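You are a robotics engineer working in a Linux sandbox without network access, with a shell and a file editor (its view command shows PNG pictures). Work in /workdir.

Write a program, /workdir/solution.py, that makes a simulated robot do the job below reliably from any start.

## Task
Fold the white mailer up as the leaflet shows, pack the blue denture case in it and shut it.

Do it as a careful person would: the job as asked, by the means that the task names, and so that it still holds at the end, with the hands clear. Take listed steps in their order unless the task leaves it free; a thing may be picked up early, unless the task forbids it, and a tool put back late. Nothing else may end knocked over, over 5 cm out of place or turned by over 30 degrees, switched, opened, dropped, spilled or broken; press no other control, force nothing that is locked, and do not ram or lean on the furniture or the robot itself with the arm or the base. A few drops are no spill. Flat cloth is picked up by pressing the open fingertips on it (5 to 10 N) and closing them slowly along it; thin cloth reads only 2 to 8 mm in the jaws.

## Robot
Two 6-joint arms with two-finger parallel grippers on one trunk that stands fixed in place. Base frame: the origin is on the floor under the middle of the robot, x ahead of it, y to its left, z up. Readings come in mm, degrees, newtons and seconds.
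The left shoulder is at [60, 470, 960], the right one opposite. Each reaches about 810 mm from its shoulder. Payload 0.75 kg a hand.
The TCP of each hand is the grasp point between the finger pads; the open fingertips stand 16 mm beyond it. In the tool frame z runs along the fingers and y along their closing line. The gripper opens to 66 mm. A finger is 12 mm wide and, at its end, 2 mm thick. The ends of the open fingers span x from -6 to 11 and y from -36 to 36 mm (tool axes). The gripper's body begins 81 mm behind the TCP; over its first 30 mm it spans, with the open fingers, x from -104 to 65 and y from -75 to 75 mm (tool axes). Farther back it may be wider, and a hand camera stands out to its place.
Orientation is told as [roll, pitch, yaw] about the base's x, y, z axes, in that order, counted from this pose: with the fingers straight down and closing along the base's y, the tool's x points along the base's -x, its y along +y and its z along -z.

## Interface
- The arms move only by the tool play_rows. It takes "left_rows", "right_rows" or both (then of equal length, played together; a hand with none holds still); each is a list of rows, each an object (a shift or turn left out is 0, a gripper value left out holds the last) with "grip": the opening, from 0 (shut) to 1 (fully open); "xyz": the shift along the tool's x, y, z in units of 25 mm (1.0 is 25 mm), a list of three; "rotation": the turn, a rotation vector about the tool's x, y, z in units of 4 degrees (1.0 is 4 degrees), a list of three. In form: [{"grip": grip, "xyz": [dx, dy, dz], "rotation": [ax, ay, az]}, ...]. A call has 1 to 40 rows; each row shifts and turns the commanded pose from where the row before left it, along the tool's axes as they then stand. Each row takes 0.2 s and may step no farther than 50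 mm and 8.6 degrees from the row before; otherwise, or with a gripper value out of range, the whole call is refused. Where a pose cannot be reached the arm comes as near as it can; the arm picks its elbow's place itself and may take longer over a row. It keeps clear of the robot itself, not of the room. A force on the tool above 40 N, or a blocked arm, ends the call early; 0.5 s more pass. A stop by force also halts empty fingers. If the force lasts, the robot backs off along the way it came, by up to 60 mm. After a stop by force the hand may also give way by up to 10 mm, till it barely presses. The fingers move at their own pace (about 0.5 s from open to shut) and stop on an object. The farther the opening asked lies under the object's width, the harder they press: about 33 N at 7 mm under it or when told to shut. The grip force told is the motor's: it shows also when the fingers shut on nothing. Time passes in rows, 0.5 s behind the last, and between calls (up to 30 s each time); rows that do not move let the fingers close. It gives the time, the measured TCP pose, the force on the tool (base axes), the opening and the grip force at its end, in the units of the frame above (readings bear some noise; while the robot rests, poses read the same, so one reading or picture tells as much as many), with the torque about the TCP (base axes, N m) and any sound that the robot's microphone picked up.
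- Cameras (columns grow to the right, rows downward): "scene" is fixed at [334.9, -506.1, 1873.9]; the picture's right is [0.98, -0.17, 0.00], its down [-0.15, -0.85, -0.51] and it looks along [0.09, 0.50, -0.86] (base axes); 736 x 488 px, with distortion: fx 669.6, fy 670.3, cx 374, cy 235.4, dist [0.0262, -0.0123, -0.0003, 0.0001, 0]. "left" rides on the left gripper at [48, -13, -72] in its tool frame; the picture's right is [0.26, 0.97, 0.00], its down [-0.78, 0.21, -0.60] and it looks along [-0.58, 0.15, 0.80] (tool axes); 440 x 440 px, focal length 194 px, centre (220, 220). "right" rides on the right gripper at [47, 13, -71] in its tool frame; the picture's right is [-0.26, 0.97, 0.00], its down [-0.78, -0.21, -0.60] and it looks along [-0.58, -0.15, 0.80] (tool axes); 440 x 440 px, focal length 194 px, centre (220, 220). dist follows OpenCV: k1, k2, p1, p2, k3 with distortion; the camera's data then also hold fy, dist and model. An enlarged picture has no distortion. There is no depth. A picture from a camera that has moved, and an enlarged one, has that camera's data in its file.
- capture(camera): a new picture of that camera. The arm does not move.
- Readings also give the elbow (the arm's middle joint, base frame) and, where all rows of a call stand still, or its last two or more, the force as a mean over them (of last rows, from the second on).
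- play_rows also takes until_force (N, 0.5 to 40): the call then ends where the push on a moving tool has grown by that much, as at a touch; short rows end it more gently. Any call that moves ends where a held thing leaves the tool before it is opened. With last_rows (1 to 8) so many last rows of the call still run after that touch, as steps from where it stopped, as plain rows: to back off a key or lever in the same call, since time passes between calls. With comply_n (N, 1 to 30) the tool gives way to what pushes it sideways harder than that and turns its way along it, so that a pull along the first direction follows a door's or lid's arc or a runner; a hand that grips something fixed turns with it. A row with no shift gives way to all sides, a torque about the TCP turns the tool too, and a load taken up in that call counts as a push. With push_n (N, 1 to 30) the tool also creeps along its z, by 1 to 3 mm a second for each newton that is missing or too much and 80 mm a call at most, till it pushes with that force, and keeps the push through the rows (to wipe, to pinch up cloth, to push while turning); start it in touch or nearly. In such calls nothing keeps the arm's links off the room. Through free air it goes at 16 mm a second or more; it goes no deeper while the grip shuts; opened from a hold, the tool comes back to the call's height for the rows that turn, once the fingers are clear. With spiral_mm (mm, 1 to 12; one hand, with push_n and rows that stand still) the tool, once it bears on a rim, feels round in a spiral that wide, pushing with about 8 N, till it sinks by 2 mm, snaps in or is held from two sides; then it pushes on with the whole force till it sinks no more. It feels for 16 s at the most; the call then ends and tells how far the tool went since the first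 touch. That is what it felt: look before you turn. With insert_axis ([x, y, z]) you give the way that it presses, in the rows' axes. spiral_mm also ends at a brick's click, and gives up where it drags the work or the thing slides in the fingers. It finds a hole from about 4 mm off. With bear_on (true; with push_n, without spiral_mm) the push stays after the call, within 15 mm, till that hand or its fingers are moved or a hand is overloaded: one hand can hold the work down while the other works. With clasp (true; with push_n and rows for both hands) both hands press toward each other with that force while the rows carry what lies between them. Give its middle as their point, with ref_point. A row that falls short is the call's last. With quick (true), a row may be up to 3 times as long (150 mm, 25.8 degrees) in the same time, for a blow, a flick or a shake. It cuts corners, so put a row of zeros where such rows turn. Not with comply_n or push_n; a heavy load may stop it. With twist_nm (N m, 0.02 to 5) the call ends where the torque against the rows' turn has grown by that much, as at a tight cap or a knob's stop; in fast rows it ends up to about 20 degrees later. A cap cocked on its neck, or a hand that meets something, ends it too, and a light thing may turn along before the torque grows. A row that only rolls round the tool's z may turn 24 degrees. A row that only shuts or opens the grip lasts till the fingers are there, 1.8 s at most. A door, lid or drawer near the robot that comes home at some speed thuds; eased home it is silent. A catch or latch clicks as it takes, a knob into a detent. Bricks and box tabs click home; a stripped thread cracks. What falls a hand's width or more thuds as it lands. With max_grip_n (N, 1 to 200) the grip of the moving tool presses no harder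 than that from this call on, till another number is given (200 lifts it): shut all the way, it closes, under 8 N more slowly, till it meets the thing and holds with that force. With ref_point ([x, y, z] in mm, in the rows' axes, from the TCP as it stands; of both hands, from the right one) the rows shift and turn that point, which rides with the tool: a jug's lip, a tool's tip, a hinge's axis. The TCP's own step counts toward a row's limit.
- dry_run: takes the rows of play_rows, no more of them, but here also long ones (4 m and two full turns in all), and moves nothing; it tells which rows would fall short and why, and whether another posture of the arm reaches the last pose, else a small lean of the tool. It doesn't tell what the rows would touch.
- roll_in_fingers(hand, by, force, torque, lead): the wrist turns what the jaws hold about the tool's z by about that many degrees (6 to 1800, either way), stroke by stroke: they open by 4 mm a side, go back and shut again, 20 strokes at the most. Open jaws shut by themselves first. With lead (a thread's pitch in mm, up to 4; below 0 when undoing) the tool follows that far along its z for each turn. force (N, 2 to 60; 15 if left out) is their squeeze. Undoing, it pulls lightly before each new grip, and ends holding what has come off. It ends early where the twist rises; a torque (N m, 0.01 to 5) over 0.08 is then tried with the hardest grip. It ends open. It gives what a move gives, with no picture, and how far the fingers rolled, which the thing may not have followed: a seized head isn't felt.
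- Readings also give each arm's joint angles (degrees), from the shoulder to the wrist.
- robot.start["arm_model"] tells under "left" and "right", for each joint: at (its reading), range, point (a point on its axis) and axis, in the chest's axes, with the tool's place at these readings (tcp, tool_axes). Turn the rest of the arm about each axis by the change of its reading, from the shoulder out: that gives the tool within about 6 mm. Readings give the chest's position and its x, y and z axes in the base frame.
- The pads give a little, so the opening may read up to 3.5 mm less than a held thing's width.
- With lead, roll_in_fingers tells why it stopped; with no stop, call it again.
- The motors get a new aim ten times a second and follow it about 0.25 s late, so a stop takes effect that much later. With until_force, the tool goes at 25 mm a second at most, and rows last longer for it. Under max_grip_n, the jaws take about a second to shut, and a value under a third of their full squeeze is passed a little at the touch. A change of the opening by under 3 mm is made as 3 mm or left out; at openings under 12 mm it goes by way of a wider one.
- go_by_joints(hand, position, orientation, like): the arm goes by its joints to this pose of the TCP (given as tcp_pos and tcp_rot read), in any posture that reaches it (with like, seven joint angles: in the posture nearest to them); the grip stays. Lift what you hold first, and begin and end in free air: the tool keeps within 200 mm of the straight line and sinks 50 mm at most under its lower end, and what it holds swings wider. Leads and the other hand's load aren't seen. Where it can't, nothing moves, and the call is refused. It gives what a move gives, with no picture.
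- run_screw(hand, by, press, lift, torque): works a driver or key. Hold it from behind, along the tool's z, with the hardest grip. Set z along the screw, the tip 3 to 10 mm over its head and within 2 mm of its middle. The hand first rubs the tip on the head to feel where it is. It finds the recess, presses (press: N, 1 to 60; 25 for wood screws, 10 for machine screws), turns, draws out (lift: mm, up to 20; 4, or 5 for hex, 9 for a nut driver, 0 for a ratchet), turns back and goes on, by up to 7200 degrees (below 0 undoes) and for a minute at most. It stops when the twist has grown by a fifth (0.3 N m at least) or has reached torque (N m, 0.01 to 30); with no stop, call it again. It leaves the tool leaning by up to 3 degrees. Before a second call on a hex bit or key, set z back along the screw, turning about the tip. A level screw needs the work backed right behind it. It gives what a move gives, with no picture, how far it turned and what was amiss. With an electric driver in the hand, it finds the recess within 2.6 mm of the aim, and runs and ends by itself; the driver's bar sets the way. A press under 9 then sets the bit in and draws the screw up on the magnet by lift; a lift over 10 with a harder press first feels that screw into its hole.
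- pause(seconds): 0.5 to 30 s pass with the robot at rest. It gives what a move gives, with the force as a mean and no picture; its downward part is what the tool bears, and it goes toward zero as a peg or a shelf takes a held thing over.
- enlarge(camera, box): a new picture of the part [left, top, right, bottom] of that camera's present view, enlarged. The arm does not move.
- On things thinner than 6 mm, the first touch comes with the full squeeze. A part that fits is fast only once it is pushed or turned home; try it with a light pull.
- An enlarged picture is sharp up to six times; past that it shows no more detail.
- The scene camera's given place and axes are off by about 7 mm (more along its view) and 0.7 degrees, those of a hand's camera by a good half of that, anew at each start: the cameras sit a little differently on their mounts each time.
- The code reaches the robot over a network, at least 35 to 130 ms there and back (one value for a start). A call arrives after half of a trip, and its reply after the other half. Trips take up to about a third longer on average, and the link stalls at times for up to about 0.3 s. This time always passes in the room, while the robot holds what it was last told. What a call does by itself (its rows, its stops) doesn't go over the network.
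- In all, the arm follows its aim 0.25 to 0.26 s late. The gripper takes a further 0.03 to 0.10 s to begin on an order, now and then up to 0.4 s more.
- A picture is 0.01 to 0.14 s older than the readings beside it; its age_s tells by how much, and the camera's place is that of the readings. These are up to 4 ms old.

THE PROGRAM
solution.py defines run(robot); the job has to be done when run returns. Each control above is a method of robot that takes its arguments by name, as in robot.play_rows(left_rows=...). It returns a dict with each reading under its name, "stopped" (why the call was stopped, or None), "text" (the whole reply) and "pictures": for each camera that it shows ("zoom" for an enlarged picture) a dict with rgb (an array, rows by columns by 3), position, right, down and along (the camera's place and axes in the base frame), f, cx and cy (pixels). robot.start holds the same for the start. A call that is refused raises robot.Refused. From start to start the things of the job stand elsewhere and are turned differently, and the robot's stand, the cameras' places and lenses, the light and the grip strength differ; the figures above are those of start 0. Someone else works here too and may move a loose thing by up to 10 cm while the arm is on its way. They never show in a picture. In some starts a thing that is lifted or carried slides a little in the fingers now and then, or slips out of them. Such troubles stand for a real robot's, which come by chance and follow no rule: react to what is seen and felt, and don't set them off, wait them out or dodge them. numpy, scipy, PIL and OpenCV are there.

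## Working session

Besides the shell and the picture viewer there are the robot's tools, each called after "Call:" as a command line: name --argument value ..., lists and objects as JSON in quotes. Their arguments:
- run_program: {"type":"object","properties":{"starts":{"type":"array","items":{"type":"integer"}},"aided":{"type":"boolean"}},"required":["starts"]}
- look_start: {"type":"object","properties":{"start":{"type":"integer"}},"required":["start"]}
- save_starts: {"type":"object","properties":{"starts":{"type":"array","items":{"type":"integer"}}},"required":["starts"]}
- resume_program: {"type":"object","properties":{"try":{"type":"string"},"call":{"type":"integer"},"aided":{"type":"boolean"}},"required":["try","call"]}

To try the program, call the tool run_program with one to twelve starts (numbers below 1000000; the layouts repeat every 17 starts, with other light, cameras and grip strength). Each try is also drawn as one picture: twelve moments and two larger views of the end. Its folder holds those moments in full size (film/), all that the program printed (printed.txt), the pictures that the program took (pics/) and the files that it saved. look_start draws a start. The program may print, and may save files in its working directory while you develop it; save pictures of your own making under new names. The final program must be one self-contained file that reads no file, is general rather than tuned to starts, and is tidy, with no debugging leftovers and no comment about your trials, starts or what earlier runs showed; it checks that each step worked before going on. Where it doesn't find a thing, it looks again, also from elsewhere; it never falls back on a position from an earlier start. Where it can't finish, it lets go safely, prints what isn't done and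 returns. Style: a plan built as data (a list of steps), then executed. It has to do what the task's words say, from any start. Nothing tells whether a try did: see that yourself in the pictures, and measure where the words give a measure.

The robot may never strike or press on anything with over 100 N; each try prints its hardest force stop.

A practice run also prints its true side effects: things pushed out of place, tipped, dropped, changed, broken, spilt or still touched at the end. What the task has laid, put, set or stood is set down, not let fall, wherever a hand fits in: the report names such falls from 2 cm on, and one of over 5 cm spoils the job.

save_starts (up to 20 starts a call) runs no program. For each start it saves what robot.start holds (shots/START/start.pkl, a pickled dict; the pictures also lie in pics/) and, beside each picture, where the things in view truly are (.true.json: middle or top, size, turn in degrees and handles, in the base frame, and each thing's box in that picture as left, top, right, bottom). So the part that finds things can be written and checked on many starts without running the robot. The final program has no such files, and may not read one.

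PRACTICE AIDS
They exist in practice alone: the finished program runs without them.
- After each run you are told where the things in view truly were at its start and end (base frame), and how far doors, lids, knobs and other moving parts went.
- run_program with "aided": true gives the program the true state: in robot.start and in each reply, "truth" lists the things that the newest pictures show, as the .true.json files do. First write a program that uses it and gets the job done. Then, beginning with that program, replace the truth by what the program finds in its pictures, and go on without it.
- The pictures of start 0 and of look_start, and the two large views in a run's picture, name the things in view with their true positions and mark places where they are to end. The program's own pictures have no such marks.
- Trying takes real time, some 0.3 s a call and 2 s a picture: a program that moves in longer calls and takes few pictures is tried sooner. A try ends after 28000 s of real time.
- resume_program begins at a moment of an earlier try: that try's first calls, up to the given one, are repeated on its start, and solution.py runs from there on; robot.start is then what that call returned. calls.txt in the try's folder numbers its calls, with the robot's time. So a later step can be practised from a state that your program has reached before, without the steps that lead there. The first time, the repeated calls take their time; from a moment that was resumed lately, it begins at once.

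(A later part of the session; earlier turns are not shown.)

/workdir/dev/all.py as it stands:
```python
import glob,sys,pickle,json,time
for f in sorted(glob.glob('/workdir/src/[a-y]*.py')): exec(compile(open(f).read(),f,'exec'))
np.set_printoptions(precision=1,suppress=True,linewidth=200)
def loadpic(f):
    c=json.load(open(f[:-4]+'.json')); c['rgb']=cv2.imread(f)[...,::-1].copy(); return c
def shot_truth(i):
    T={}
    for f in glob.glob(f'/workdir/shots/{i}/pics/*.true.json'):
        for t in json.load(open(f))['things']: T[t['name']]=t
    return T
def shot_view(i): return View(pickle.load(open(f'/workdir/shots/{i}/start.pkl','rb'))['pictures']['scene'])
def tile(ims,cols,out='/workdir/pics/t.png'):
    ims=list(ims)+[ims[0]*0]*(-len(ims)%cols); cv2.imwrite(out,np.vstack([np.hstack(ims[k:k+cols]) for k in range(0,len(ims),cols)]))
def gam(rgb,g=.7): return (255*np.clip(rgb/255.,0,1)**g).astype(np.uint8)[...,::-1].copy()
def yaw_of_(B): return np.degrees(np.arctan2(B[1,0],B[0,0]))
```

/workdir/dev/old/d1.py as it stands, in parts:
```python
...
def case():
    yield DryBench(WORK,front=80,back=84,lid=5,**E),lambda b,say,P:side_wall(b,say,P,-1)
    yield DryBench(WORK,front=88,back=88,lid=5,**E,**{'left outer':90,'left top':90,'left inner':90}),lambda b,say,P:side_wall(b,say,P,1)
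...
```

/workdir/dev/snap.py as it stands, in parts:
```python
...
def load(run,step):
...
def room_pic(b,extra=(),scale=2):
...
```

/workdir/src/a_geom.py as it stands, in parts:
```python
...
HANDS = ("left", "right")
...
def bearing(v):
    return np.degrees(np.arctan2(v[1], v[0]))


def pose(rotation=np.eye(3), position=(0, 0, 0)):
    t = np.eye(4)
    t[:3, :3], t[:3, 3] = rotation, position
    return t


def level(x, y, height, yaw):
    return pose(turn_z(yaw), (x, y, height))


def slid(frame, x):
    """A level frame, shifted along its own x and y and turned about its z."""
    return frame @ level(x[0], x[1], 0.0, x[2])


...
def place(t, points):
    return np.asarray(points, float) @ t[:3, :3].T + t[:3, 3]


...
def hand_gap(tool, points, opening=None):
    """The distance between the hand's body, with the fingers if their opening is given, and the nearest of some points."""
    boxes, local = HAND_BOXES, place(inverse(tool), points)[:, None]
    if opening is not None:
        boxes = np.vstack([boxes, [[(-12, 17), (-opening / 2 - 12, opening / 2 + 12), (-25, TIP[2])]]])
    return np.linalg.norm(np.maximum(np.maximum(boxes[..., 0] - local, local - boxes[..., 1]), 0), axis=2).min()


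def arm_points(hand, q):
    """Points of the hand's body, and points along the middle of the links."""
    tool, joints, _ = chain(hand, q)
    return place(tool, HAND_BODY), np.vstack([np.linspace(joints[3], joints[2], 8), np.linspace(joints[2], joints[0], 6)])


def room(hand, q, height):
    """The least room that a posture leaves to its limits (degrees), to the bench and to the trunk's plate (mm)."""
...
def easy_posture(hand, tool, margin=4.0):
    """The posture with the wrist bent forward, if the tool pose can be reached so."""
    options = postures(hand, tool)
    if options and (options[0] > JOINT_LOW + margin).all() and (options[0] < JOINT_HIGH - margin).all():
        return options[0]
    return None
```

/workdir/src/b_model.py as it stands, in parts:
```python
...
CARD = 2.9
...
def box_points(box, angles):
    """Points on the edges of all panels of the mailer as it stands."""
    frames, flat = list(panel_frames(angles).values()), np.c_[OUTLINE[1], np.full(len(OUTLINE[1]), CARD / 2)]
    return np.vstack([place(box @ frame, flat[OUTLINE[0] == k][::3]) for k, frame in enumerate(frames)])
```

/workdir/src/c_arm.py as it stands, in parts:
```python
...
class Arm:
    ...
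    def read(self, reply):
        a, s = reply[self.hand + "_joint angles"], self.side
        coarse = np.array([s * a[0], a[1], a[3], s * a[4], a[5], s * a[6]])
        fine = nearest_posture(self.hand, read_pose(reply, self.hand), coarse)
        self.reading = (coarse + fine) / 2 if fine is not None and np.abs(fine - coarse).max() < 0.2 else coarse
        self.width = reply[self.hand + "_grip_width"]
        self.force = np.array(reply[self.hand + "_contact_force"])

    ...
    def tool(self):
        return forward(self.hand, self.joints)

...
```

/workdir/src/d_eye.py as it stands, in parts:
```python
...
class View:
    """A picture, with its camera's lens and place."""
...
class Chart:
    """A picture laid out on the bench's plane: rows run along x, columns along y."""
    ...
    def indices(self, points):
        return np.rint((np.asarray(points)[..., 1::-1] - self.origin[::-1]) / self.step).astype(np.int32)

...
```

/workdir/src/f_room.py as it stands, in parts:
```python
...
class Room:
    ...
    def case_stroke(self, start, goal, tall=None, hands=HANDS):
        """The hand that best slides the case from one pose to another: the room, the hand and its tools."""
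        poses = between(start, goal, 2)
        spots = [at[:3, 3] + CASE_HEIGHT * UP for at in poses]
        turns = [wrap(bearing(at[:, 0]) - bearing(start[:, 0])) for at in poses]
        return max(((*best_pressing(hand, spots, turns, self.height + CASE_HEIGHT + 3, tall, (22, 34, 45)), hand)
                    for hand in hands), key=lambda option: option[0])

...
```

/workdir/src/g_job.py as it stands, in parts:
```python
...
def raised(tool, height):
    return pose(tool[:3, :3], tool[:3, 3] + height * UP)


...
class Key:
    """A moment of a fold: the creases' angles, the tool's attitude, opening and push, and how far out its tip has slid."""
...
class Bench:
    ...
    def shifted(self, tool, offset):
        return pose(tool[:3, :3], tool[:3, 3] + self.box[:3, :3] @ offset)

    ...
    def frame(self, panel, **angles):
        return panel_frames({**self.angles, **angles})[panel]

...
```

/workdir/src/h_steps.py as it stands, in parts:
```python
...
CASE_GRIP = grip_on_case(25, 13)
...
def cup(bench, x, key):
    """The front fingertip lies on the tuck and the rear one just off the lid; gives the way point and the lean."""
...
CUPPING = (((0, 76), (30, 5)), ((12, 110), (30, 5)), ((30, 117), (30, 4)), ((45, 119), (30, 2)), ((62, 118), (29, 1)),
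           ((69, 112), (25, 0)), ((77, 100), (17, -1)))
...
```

```bash
cd /workdir; cat src/d_eye.py | sed -n 95,251p; cat dev/t9.py
```

```text
    return best[::-1]


def edge_normals(view, points, along, outward):
    pixels = view.pixels(points)
    tangent = view.pixels(points + 0.5 * along) - pixels
    normals = tangent[:, ::-1] * (1, -1) / (np.linalg.norm(tangent, axis=1, keepdims=True) + 1e-9)
    side = ((view.pixels(points + 0.5 * outward) - pixels) * normals).sum(1, keepdims=True)
    return pixels, normals * np.where(side < 0, -1, 1)


def nearest_peak(strength, offsets, clear, reach):
    """For each row of edge strengths the offset and the height of the nearest clear peak."""
    rows = np.arange(len(strength))
    k = ((np.minimum(strength, clear) + 0.1 * strength) * np.exp(-0.5 * (offsets / reach) ** 2))[:, 1:-1].argmax(1) + 1
    for _ in range(3):
        climb = (strength[rows, k + 1] > strength[rows, k]).astype(int) - (strength[rows, k - 1] > strength[rows, k])
        k = np.clip(k + climb, 1, len(offsets) - 2)
    a, b, c = (strength[rows, k + d] for d in (-1, 0, 1))
    return offsets[k] + (offsets[1] - offsets[0]) * np.clip(0.5 * (a - c) / (a - 2 * b + c - 1e-6), -1, 1), b


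def fit_lines(misses, start, spread, found, noise):
    """Robust least squares with a prior about zero; gives the parameters and the last misses."""
    x = start
    base = misses(x)
    slopes = np.stack([(misses(x + 0.01 * step) - base) / 0.01 for step in np.diag(spread)], 1)
    for _ in range(4):
        weight = found / (1 + (base / noise) ** 2) ** 2 / (4 * noise) ** 2
        normal = slopes.T @ (slopes * weight[:, None]) + np.eye(len(x))
        step = np.linalg.solve(normal, -slopes.T @ (weight * base) - x / spread)
        x, base = x + step * spread, base + slopes @ step
    return x, base


def fit_blank(view, blank_at, spread, reaches):
    """Fits the parameters of the flat blank's pose to its bright outline; gives them, the number of
    outline points that agree and the number in view."""
    x, spread = np.zeros(len(spread)), np.asarray(spread, float)
    for reach in reaches:
        blank = blank_at(x)
        outward = RIM_OUT @ blank[:3, :3].T
        pixels, normals = edge_normals(view, place(blank, RIM), np.cross(blank[:3, 2], outward), outward)
        offsets = np.arange(-reach - 1, reach + 5.01, 0.5)
        grey = sample(view.grey, pixels[:, None] + offsets[:, None] * normals[:, None])
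        shown = view.shows(pixels)
        if shown.sum() < 30:
            return x, 0, 1
        white = np.percentile(grey[shown], 85)
        free = (grey[:, :-10] > 0.5 * white) & (grey[:, 10:] > 0.22 * white)
        shift, height = nearest_peak((grey[:, :-10] - grey[:, 2:-8]) * free / white, offsets[1:-9], 0.1, reach)
        found, goal = shown & (height > 0.03), (pixels * normals).sum(1) + shift
        x, misses = fit_lines(lambda p: (view.pixels(place(blank_at(p), RIM)) * normals).sum(1) - goal,
                              x, spread, found, max(0.5, reach / 4))
    return x, int((found & (np.abs(misses) < 1.0)).sum()), int((shown & free.any(1)).sum())


# ---------------------------------------------------------------- the bench and the case

def blank_cover(chart, poses, panels=PANELS):
    """The chart's cells under the flat blank's panels, at any of some poses."""
    covered = np.zeros(chart.seen.shape, np.uint8)
    for blank in poses:
        for name in panels:
            outline = PANELS[name][3]
            cv2.fillPoly(covered, [chart.indices(place(blank, np.c_[outline, np.zeros(len(outline))]))], 1)
    return covered > 0


def clearance(chart, taken):
    """For each cell the distance in mm to the nearest one that is taken."""
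    return chart.step * cv2.distanceTransform((~taken).astype(np.uint8), cv2.DIST_L2, 5)


def find_bench_edge(views, blank):
    """The bench's plainest edge near the robot, as a frame on it with its y pointing inward.
    Only lines at the bench's height fall together when pictures from many places are laid on its plane."""
    lines, weights = 0.0, 0.5
    for view in views:
        chart = Chart(view, blank[2, 3], 2.0)
        slope = chart.slope[..., 0] + 1j * chart.slope[..., 1]
        weight = chart.seen * (view.focal[0] / np.linalg.norm(chart.points - view.frame[:3, 3], axis=2)) ** 2
        lines, weights = lines + weight * slope ** 2 / (np.abs(slope) ** 2 + 0.0009), weights + weight
    chosen = (chart.cells[..., 0] > PLATE_X + 30) & (clearance(chart, blank_cover(chart, [blank])) > 5) & (weights > 0.8)
    cells, lines, found = chart.cells[chosen], (lines / weights)[chosen], []
    for heading in np.arange(80.0, 280.0, 0.5):
        normal = turn_z(heading)[:2, 0]
        votes = 2.0 * (lines * np.exp(-2j * np.radians(heading))).real.clip(0)
        where = (cells @ normal + 1200.0) / 2.0
        score = sum(np.bincount(where.astype(int) + k, votes * share, 1200)
                    for k, share in enumerate((1 - where % 1, where % 1)))
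        score = score - np.maximum(np.roll(score, 4), np.roll(score, -4))
        far = 2.0 * np.arange(1200) - 1200.0
        score[far < (place(blank, RIM)[:, :2] @ normal).max() - 25] = 0
        found.append((score.max(), heading, far[score.argmax()]))
    score, heading, far = max(found)
    return level(*(far * turn_z(heading)[:2, 0]), blank[2, 3], heading + 90) if score > 90 else None


CASE_WIDTH, CASE_LENGTH, CASE_HEIGHT = 56.0, 80.0, 28.0


def case_hull(corner=14.0):
    ring = np.radians(np.arange(0.0, 360.0, 15.0) + 7.5)
    ring = np.stack([np.cos(ring), np.sin(ring)], 1)
    middles = np.sign(ring) * (CASE_WIDTH / 2 - corner, CASE_LENGTH / 2 - corner)
    return np.vstack([np.c_[middles + (corner - inset) * ring, np.full(len(ring), z)]
                      for inset, z in ((2.5, 0.5), (0.0, 4.0), (0.0, CASE_HEIGHT - 4.0), (3.0, CASE_HEIGHT))])


CASE_HULL = case_hull()


def blueness(rgb):
    rgb = cv2.GaussianBlur(rgb, (0, 0), 0.7)
    return (rgb[..., 2] - rgb[..., 0]) / (rgb.sum(2) / 1.5 + 20)


def blue_patches(view):
    """The outlines of the blue things in a picture, with parts that a label divides joined, largest first."""
    blue = blueness(view.rgb)
    plain = np.median(blue)
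    mask = (blue > plain + max(0.16, 0.45 * (np.percentile(blue, 99.9) - plain))).astype(np.uint8)
    mask = cv2.medianBlur(mask, 3)
    reach = int(np.sqrt(mask.sum()) * 0.5) | 1
    count, labels = cv2.connectedComponents(cv2.dilate(mask, np.ones((reach, reach), np.uint8)))
    patches = [np.argwhere((labels == k) & (mask > 0))[:, ::-1] for k in range(1, count)]
    return sorted((p for p in patches if len(p) > 40), key=len, reverse=True)


def find_case(view, height, hidden=lambda points: np.zeros(len(points), bool)):
    """The pose of the case standing on a surface at this height, and how far the open part of its outline misses, in mm."""
    compass = np.radians(np.arange(0.0, 360.0, 7.5))
    compass = np.stack([np.cos(compass), np.sin(compass)])
    best = (None, np.inf)
    for patch in blue_patches(view)[:3]:
        outline = cv2.convexHull(patch.astype(np.int32))[:, 0]
        extent = (view.on_plane(outline, height + 20)[:, :2] @ compass).max(0)
        middle = view.on_plane(patch.mean(0), height + 22)
        pixel = np.linalg.norm(view.on_plane(patch.mean(0) + (0.7, 0.7), height + 22) - middle)

        def case_at(x):
            return pose(turn_z(x[2]), (middle[0] + x[0], middle[1] + x[1], height))

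        def spans(x):
            return view.on_plane(view.pixels(place(case_at(x), CASE_HULL)), height + 20)[:, :2] @ compass

        def misses(x):
            return spans(x).max(0) - extent - 0.3 * pixel

        x = min((np.array([0.0, 0.0, yaw]) for yaw in range(-90, 90, 6)), key=lambda x: np.std(misses(x)))
        for noise in (6.0, 3.0, 1.5, 1.0):
            shown = ~hidden(place(case_at(x), CASE_HULL))[spans(x).argmax(0)]
            x, left = fit_lines(misses, x, np.array([50.0, 50.0, 900.0]), shown, noise)
        if shown.mean() > 0.4 and np.percentile(np.abs(left[shown]), 85) < best[1]:
            best = (case_at(x), np.percentile(np.abs(left[shown]), 85))
    return best
exec(open('dev/all.py').read())
def sights(run):
    D=pickle.load(open(f'{run}/cal.pkl','rb')); fs=[f for f in sorted(glob.glob(f'{run}/pics/*.png')) if f.endswith(('left.png','right.png')) and '/000_' not in f]; out=[]
    for f,(h,r,b) in zip(fs,D['sights']):
        if b is not None: v=View(loadpic(f)); v.frame=D['B']@inverse(b); out.append(v)
    v=View(loadpic(f'{run}/pics/003_scene.png')); v.frame=D['scene']
    return v,out,D['B']
if __name__=='__main__':
  ims=[]
  for i in (0,8,12,14,15,16):
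    v,V,B=sights(f'runs/049_start{i}'); S=0;W=1e-3; t=time.time(); G=0
    for u in V:
        c=Chart(u,B[2,3],2.0); px=u.pixels(c.points); d=np.linalg.norm(c.points-u.frame[:3,3],axis=2)
        w=c.seen*(px[...,1]<170+np.abs(px[...,0]-220))*(place(inverse(u.frame),c.points)[...,2]>30)*(250/d)**2
        S=S+c.slope/(np.linalg.norm(c.slope,axis=2,keepdims=True)+.02)*w[...,None]; W=W+w
    m=np.linalg.norm(S,axis=2)/(W+.5); print(time.time()-t)
    im=cv2.cvtColor(np.clip(m*400,0,255).astype(np.uint8),cv2.COLOR_GRAY2BGR); im[W<.5]=(80,0,0); im=im[::-1,::-1][:,30:530].copy(); cv2.putText(im,str(i),(5,20),0,.7,(0,255,255),2); ims.append(im)
  tile(ims,3)
```

```bash
cd /workdir; sed -n 1,94p src/d_eye.py; cat >> dev/snap.py <<'P'
def views_of(run,step=3):
    b=load(run,step); D=pickle.load(open(b.dir+'/log.pkl','rb')); n=D['snaps'][step][0]; out=[]
    fs=[f for f in sorted(glob.glob(b.dir+'/pics/*.png')) if '/000_' not in f]
    caps=[e for e in D['log'] if e['name'] in('capture','enlarge')]; last=None; k=0; scene=None
    for e in D['log'][:n]:
        if e['name'] in('capture','enlarge'):
            f=fs[k]; k+=1; cam=e['kw']['camera']
            if cam in HANDS:
                a=copy.copy(b.rig.arms[cam]); a.read(last); v=View(loadpic(f)); v.frame=a.tool@b.eyes.mounts[cam]; out.append(v)
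            elif e['name']=='capture': scene=View(loadpic(f)); scene.frame=b.eyes.scene.frame
        if 'left_joint angles' in e['reply']: last=e['reply']
    return b,out,scene
import copy
P
cat > dev/t41.py <<'P'
exec(open('/workdir/dev/snap.py').read())
ims=[]
for run in sys.argv[1:]:
    b,V,S=views_of(run); lines,weights=0.,.5
    for view in V+[S]:
        chart=Chart(view,b.box[2,3],2.); slope=chart.slope[...,0]+1j*chart.slope[...,1]
        w=chart.seen*(view.focal[0]/np.linalg.norm(chart.points-view.frame[:3,3],axis=2))**2
        lines,weights=lines+w*slope**2/(np.abs(slope)**2+.0009),weights+w
    im=cv2.cvtColor(np.clip(np.abs(lines/weights)*400,0,255).astype(np.uint8),cv2.COLOR_GRAY2BGR); im[weights<.8]=(80,0,0)
    for p in chart.indices(place(b.room.edge,[(x,0,0) for x in range(-900,900,20)])): cv2.circle(im,tuple(int(x) for x in p),1,(0,255,255),-1)
    ims+=[im[::-1,::-1][:,30:530].copy(),room_pic(b)]
tile(ims,2)
P
OMP_NUM_THREADS=1 python3 dev/t41.py 061_start1 061_start5
```

```text
# ---------------------------------------------------------------- pictures

def nudge_of(six):
    return pose(from_rotation_vector(six[3:]), six[:3])


def sample(image, pixels):
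    pixels = np.clip(pixels, -9, 9999).astype(np.float32)
    if not pixels.size:
        return np.zeros(pixels.shape[:-1] + image.shape[2:])
    flat = pixels.reshape(len(pixels), -1, 2)
    out = cv2.remap(image, flat[..., 0], flat[..., 1], cv2.INTER_LINEAR, borderMode=cv2.BORDER_REPLICATE)
    return out.reshape(pixels.shape[:-1] + image.shape[2:])


class View:
    """A picture, with its camera's lens and place."""

    def __init__(self, picture):
        self.rgb = picture["rgb"].astype(np.float32)
        self.grey = cv2.GaussianBlur(self.rgb.mean(2), (0, 0), 0.7)
        self.size = np.array(self.grey.shape[::-1])
        u, _, v = np.linalg.svd(np.stack([picture[axis] for axis in ("right", "down", "along")], 1))
        self.told = self.frame = pose(u @ v, picture["position"])
        self.focal = np.array([picture["f"], picture.get("fy", picture["f"])])
        self.centre = np.array([picture["cx"], picture["cy"]]) - 0.5
        self.bulge = picture.get("dist", (0.0, 0.0))[:2]

    def pixels(self, points, frame=None):
        seen = place(inverse(self.frame if frame is None else frame), points)
        ray = seen[..., :2] / np.maximum(seen[..., 2:], 1e-3)
        r2 = np.minimum((ray ** 2).sum(-1, keepdims=True), 1.0)
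        return self.centre + self.focal * ray * (1 + self.bulge[0] * r2 + self.bulge[1] * r2 ** 2)

    def on_plane(self, pixels, height):
        ray = (np.asarray(pixels, float) - self.centre) / self.focal
        ray = ray / (1 + self.bulge[0] * (ray ** 2).sum(-1, keepdims=True))
        ray = np.concatenate([ray, np.ones_like(ray[..., :1])], -1) @ self.frame[:3, :3].T
        return self.frame[:3, 3] + ray * (height - self.frame[2, 3]) / ray[..., 2:]

    def shows(self, pixels, margin=3):
        return ((pixels > margin) & (pixels < self.size - 1 - margin)).all(-1)

    def unhidden(self, pixels):
        """False for the part of a hand's picture that its own fingers may fill."""
        on_hand = self.size[0] == self.size[1]
        return (pixels[..., 1] < self.centre[1] - 50 + np.abs(pixels[..., 0] - self.centre[0])) | (not on_hand)


class Chart:
    """A picture laid out on the bench's plane: rows run along x, columns along y."""

    def __init__(self, view, height, step):
        self.origin, self.step = np.array([100.0, -520.0]), step
        self.cells = np.stack(np.meshgrid(np.arange(100.0, 860.0, step), np.arange(-520.0, 600.0, step),
                                          indexing="ij"), -1)
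        self.points = np.concatenate([self.cells, np.full_like(self.cells[..., :1], height)], -1)
        pixels = view.pixels(self.points)
        self.seen = view.shows(pixels) & view.unhidden(pixels)
        blur = 0.4 * step * view.focal[0] / (1.3 * (view.frame[2, 3] - height))
        self.rgb = sample(cv2.GaussianBlur(view.rgb, (0, 0), blur), pixels)
        self.light = np.log(self.rgb.mean(2) + 6)
        self.slope = np.stack(np.gradient(self.light), -1) * self.seen[..., None]

    def indices(self, points):
        return np.rint((np.asarray(points)[..., 1::-1] - self.origin[::-1]) / self.step).astype(np.int32)

    def at(self, image, points):
        return sample(image, (np.asarray(points)[..., 1::-1] - self.origin[::-1]) / self.step)


# ---------------------------------------------------------------- the flat blank

RIM = np.c_[OUTLINE[1], np.full(len(OUTLINE[1]), CARD)][OUTLINE[3]]
RIM_OUT = np.c_[OUTLINE[2], np.zeros(len(OUTLINE[2]))][OUTLINE[3]]


def search_blank(view, height):
    """The flat blank's rough pose anywhere on the bench, and how much of its outline is seen there."""
    chart = Chart(view, height + CARD, 4.0)
    slope = chart.slope / (np.linalg.norm(chart.slope, axis=2, keepdims=True) + 0.03)
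    reach, best = 68, (-1.0, None)
    for yaw in range(-180, 180, 2):
        cells = np.rint(RIM @ turn_z(yaw).T / chart.step).astype(int) + reach
        score = 0.0
        for axis in range(2):
            kernel = np.zeros((2 * reach + 1,) * 2, np.float32)
            np.add.at(kernel, (cells[:, 0], cells[:, 1]), -(RIM_OUT @ turn_z(yaw).T)[:, axis] / len(RIM))
            score = score + cv2.filter2D(slope[..., axis].copy(), -1, kernel, borderType=cv2.BORDER_CONSTANT)
        if score.max() > best[0]:
            cell = np.unravel_index(score.argmax(), score.shape)
            best = (score.max(), pose(turn_z(yaw), (*chart.cells[cell], height)))
```

View /workdir/pics/t.png

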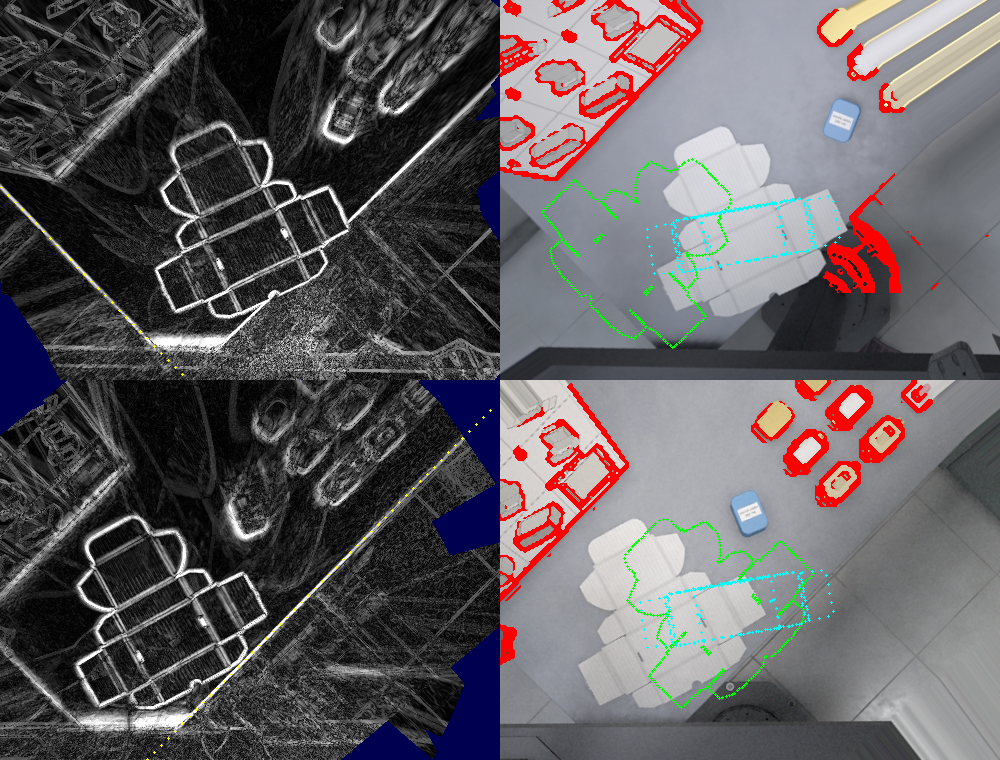

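```bash
cd /workdir; cat > dev/t42.py <<'P'
exec(open('/workdir/dev/snap.py').read())
ims=[]
for i in (10,11,13,15,16,7):
    v=shot_view(i); im=gam(Chart(v,740.,2.).rgb,.6)[::-1,::-1][:,30:530].copy(); cv2.putText(im,str(i),(5,20),0,.7,(0,255,255),2); ims.append(im)
tile(ims,3)
P
OMP_NUM_THREADS=1 python3 dev/t42.py
```

```text
(no output)
```

View /workdir/pics/t.png

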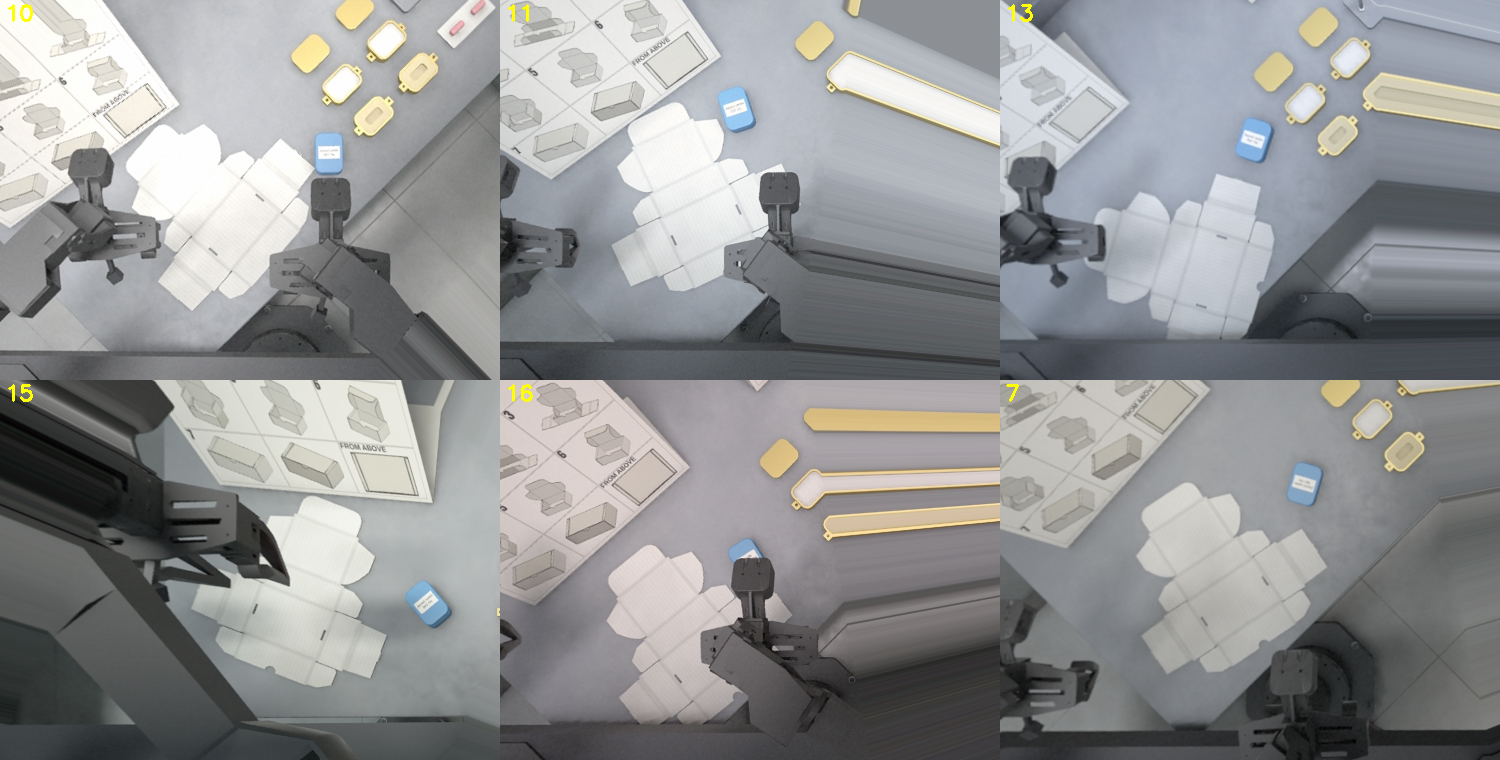

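```bash
cd /workdir; cat > dev/t40.py <<'P'
exec(open('/workdir/dev/snap.py').read())
b=load('061_start5',15); R=b.room; print(b.case[:3,3],bearing(b.case[:,0]),b.box[:3,3],bearing(b.box[:,0]),{k:round(v) for k,v in b.angles.items() if k in('lid','tuck')})
for g in ((452,-88),(500,-60),(540,-20)):
  at=pose(b.case[:3,:3],(*g,b.case[2,3]))
  print(g,[ (round(R.case_stroke(b.case,at,None if s is None else box_points(slid(b.box,(-s,0,0)),b.angles),(h,))[0],1)) for h in HANDS for s in (0,50,100,150,None)])
tall=box_points(b.box,b.angles)
# which case headings can be picked, with the wrist's turn
over=b.shifted(b.box@level(0,3,CARD,0)@CASE_GRIP,(105,-22,66)); end=easy_posture('right',over); print('over',end,hand_gap(over,tall),room('right',end,760))
for xy in ((450,-90),(480,-110),(520,-120),(560,-140),(620,-140),(407,-329)):
    row=[]
    for h in range(-180,180,15):
        pick=level(*xy,b.box[2,3],h-90)@CASE_GRIP; lo,hi=easy_posture('right',pick),easy_posture('right',raised(pick,70))
        if lo is not None and hi is not None: row.append(f"{h}:{hi[5]-end[5]:.0f}/{min(room('right',lo,760),room('right',hi,760)):.0f}/{min(hand_gap(pick,tall),hand_gap(raised(pick,70),tall)):.0f}")
    print(xy,*row)
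P
OMP_NUM_THREADS=1 python3 dev/t40.py
```

```text
[587.8  41.9 740.8] -67.94872393615022 [406.7  69.4 741.3] -75.42042769661387 {'lid': -9, 'tuck': 68}
(452, -88) [np.float64(-8.7), np.float64(-8.7), np.float64(-6.1), np.float64(10.7), np.float64(10.7), -inf, -inf, -inf, -inf, -inf]
(500, -60) [np.float64(-8.7), np.float64(-8.7), np.float64(-4.8), np.float64(9.0), np.float64(9.6), -inf, -inf, -inf, -inf, -inf]
(540, -20) [np.float64(-8.7), np.float64(-8.7), np.float64(-7.3), np.float64(10.4), np.float64(10.4), -inf, -inf, -inf, -inf, -inf]
over [  57.2   36.4   83.3  -24.3   44.  -122.1] 38.346167292615185 33.56757578538657
(450, -90) -60:58/8/0 -45:48/14/8 -30:37/19/17 -15:25/23/19 0:11/27/26 15:-7/24/33 30:-31/18/38 60:273/18/51 75:250/25/58 90:232/27/49 105:218/23/42 120:206/19/39 135:195/14/35 150:185/8/20
(480, -110) -60:55/7/1 -45:44/14/0 -30:33/19/7 -15:21/23/20 0:6/26/39 15:-13/24/47 30:-38/15/48 60:267/21/64 75:246/27/69 90:229/24/68 105:216/21/61 120:204/16/53 135:194/10/47
(520, -120) -45:39/9/6 -30:28/15/2 -15:15/19/12 0:-1/23/22 15:-20/25/35 30:-45/8/55 45:288/9/58 60:264/25/62 75:244/23/70 90:229/19/78 105:216/15/81 120:205/9/77
(560, -140) -45:33/4/8 -30:22/11/35 -15:9/16/32 0:-7/20/42 15:-28/22/55 45:283/14/81 60:260/21/91 75:242/18/95 90:228/14/102 105:216/8/111
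(620, -140) 0:-16/9/69 15:-35/12/74 45:281/12/99 60:261/10/112 75:246/4/128
(407, -329) -180:137/29/232 -165:127/29/219 -150:117/29/202 -135:107/29/165 -120:97/31/144 -105:87/33/145 -90:78/35/145 -75:68/38/144 -60:59/39/157 -45:49/31/187 -30:37/23/217 -15:23/15/224 0:2/6/238 15:-34/-2/248 30:276/-2/262 45:241/7/273 60:220/15/281 75:206/23/288 90:195/32/291 105:185/39/283 120:175/38/278 135:166/35/271 150:157/33/255 165:147/31/244
```

```bash
cd /workdir; cat > dev/t43.py <<'P'
exec(open('/workdir/dev/snap.py').read())
b=load('061_start2',19)
for lid,tuck in ((20,90),(45,100),(60,100),(68,100),(74,101),(80,95)):
    b.angles.update(lid=lid,tuck=tuck); out=[]
    w,lean=cup(b,-12,Key((lid,tuck-8),(30,5),36))
    for off in ((0,-30,30),(0,0,40),(0,0,5),(0,0,0)):
        t=b.shifted(w.tool,off); q=easy_posture('left',t); body,links=arm_points('left',q)
        out.append(f"{room('left',q,740):.0f} x{body[:,0].min():.0f} z{body[:,2].min():.0f} g{hand_gap(t,box_points(b.box,b.angles),36):.0f}")
    print(lid,tuck,round(lean),out)
for a,s in CUPPING:
    w,lean=cup(b,-12,Key(a,s,36)); q=easy_posture('left',w.tool); print(a,round(lean),round(room('left',q,740)),end='; ')
P
OMP_NUM_THREADS=1 python3 dev/t43.py; echo; grep -h -E "^\[[0-9]+\] [0-9]+s play approach<" runs/06[01]*/printed.txt | python3 -c "
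import sys,re,numpy as np
v=[]
for l in sys.stdin:
    m=[np.linalg.norm([float(x) for x in g.split()]) for g in re.findall(r'e\[([^\]]*)\]',l)]
    if m: v.append((round(max(m),1),l.split()[3]))
v.sort(); print(len(v),v[len(v)//2],v[-14:])"; sed -n 1,102p src/b_model.py
```

```text
20 90 16 ['38 x256 z969 g39', '41 x285 z979 g40', '35 x285 z944 g6', '34 x285 z939 g2']
45 100 44 ['35 x140 z895 g40', '33 x170 z905 g26', '31 x170 z870 g1', '31 x170 z865 g0']
60 100 59 ['13 x95 z844 g38', '30 x124 z854 g17', '17 x124 z819 g0', '17 x124 z814 g0']
68 100 67 ['-9 x79 z816 g36', '15 x108 z826 g12', '15 x108 z791 g0', '11 x108 z786 g0']
74 101 73 ['-14 x72 z796 g33', '16 x101 z806 g7', '-2 x101 z771 g0', '-3 x101 z766 g0']
80 95 79 ['-13 x64 z776 g31', '3 x94 z786 g6', '-24 x94 z751 g0', '-29 x94 z746 g0']
(0, 76) 5 42; (12, 110) 4 42; (30, 117) 5 38; (45, 119) 12 29; (62, 118) 24 20; (69, 112) 23 20; (77, 100) 15 21; 
380 (np.float64(2.8), 'approach<fold_ear') [(np.float64(6.4), 'approach<grip'), (np.float64(6.4), 'approach<press_top'), (np.float64(6.5), 'approach<fold_ear'), (np.float64(7.5), 'approach<fold_wing'), (np.float64(7.6), 'approach<fold_ear'), (np.float64(11.5), 'approach<hold_side'), (np.float64(12.7), 'approach<grip'), (np.float64(15.0), 'approach<fold_wing'), (np.float64(15.0), 'approach<on_case'), (np.float64(15.3), 'approach<turn_case'), (np.float64(18.6), 'approach<turn_case'), (np.float64(36.6), 'approach<hold_side'), (np.float64(36.7), 'approach<hold_side'), (np.float64(37.4), 'approach<hold_side')]


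# ---------------------------------------------------------------- the mailer
# Mailer frame: origin on the bench under the middle of the floor panel, x toward the right wall,
# y toward the lid, z up. Outlines run anticlockwise on the flat blank.

CARD = 2.9
FLOOR_X, FLOOR_Y, WALL = 78.2, 51.5, 53.0
EAR_X, WING_X, LID_Y, TUCK_Y = 75.0, 67.0, 104.5, 204.0
TOP_X, INNER_X, INNER_END = 131.3, 138.2, 189.1


def mirrored(points, sx=1, sy=1):
    points = np.array(points, float) * (sx, sy)
    return points if sx * sy > 0 else points[::-1]


def both_halves(right_half):
    return np.vstack([mirrored(right_half), mirrored(right_half, -1)])


def mailer_panels():
    """name: (parent, point on the crease, direction away from the crease, outline)."""
    notch = [(11.0 * np.sin(a), -104.4 + 11.0 * np.cos(a)) for a in np.radians([15, 45, 70, 90])]
    corner = [(41 + 22.0 * np.cos(a), 227.6 + 22.0 * np.sin(a)) for a in np.radians([0, 22, 45, 68, 90])]
    ear = [(EAR_X, 54.9), (118.4, 54.9), (122.5, 58.9), (122.5, 86.6), (97.3, 100.9), (EAR_X, 102.4)]
    wing = [(WING_X, 107.1), (76, 108.4), (84.2, 112.9), (93.9, 122.3), (103.4, 134.9), (111.2, 149.3),
            (111.2, 181.0), (WING_X, 197.1)]
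    panels = {
        "floor": (None, (0, 0), (1, 0), both_halves([(FLOOR_X, -FLOOR_Y), (FLOOR_X, FLOOR_Y)])),
        "front": ("floor", (0, -FLOOR_Y), (0, -1), both_halves(notch + [(75.5, -104.4), (75.5, -FLOOR_Y)])),
        "back": ("floor", (0, FLOOR_Y), (0, 1), both_halves([(75.5, FLOOR_Y), (75.5, LID_Y)])),
        "lid": ("back", (0, LID_Y), (0, 1), both_halves([(68.3, LID_Y), (68.3, TUCK_Y)])),
        "tuck": ("lid", (0, TUCK_Y), (0, 1), both_halves([(63.0, TUCK_Y)] + corner)),
    }
    for side, s in (("left", -1), ("right", 1)):
        outer = [(FLOOR_X, -52.9), (131.9, -52.9), (131.9, 52.9), (FLOOR_X, 52.9)]
        top = [(TOP_X, -48.9), (INNER_X, -48.7), (INNER_X, 48.7), (TOP_X, 48.9)]
        inner = [(INNER_X, -48.7), (INNER_END, -45.9), (INNER_END, 45.9), (INNER_X, 48.7)]
        panels[side + " outer"] = ("floor", (s * FLOOR_X, 0), (s, 0), mirrored(outer, s))
        panels[side + " top"] = (side + " outer", (s * TOP_X, 0), (s, 0), mirrored(top, s))
        panels[side + " inner"] = (side + " top", (s * INNER_X, 0), (s, 0), mirrored(inner, s))
        panels[side + " front ear"] = ("front", (s * EAR_X, 0), (s, 0), mirrored(ear, s, -1))
        panels[side + " back ear"] = ("back", (s * EAR_X, 0), (s, 0), mirrored(ear, s))
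        panels[side + " wing"] = ("lid", (s * WING_X, 0), (s, 0), mirrored(wing, s))
    return panels


PANELS = mailer_panels()
CREASES = tuple(name for name in PANELS if name != "floor")
SLOTS = [mirrored([(69.6, -11), (69.6, 11), (74.1, 11), (74.1, -11)], s) for s in (-1, 1)]


def panel_frames(angles):
    """For each panel the map from flat-blank coordinates into the mailer frame."""
    frames = {}
    for name, (parent, point, away, _) in PANELS.items():
        if parent is None:
            frames[name] = np.eye(4)
            continue
        r = turn((away[1], -away[0], 0), angles.get(name, 0.0))
        pivot = np.array([point[0], point[1], CARD / 2])
        frames[name] = frames[parent] @ pose(r, pivot - r @ pivot)
    return frames


def inside_outline(outline, points):
    a, b = outline[:, None], np.roll(outline, -1, 0)[:, None]
    x, y = points[None, :, 0], points[None, :, 1]
    spans = (a[..., 1] > y) != (b[..., 1] > y)
    at = a[..., 0] + (y - a[..., 1]) * (b[..., 0] - a[..., 0]) / (b[..., 1] - a[..., 1] + 1e-9)
    return (spans & (x < at)).sum(0) % 2 == 1


def on_blank(points):
    return np.any([inside_outline(p[3], points) for p in PANELS.values()], 0)


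def outline_samples(spacing=5.0):
    """Points along every panel's outline: panel index, point, outward normal, and whether the edge is a cut one."""
    rows = []
    loops = [(i, p[3]) for i, p in enumerate(PANELS.values())] + [(0, slot) for slot in SLOTS]
    for index, loop in loops:
        for a, b in zip(loop, np.roll(loop, -1, 0)):
            length = np.linalg.norm(b - a)
            count = max(1, int(length / spacing))
            normal = np.array([b[1] - a[1], a[0] - b[0]]) / length
            rows += [(index, *(a + (b - a) * (k + 0.5) / count), *normal) for k in range(count)]
    rows = np.array(rows)
    panel, points, normals = rows[:, 0].astype(int), rows[:, 1:3], rows[:, 3:5]
    beyond = points + 0.8 * normals
    in_slot = np.any([inside_outline(slot, beyond) for slot in SLOTS], 0)
    return panel, points, normals, ~on_blank(beyond) | in_slot


OUTLINE = outline_samples(3.0)


def box_points(box, angles):
    """Points on the edges of all panels of the mailer as it stands."""
    frames, flat = list(panel_frames(angles).values()), np.c_[OUTLINE[1], np.full(len(OUTLINE[1]), CARD / 2)]
    return np.vstack([place(box @ frame, flat[OUTLINE[0] == k][::3]) for k, frame in enumerate(frames)])
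```

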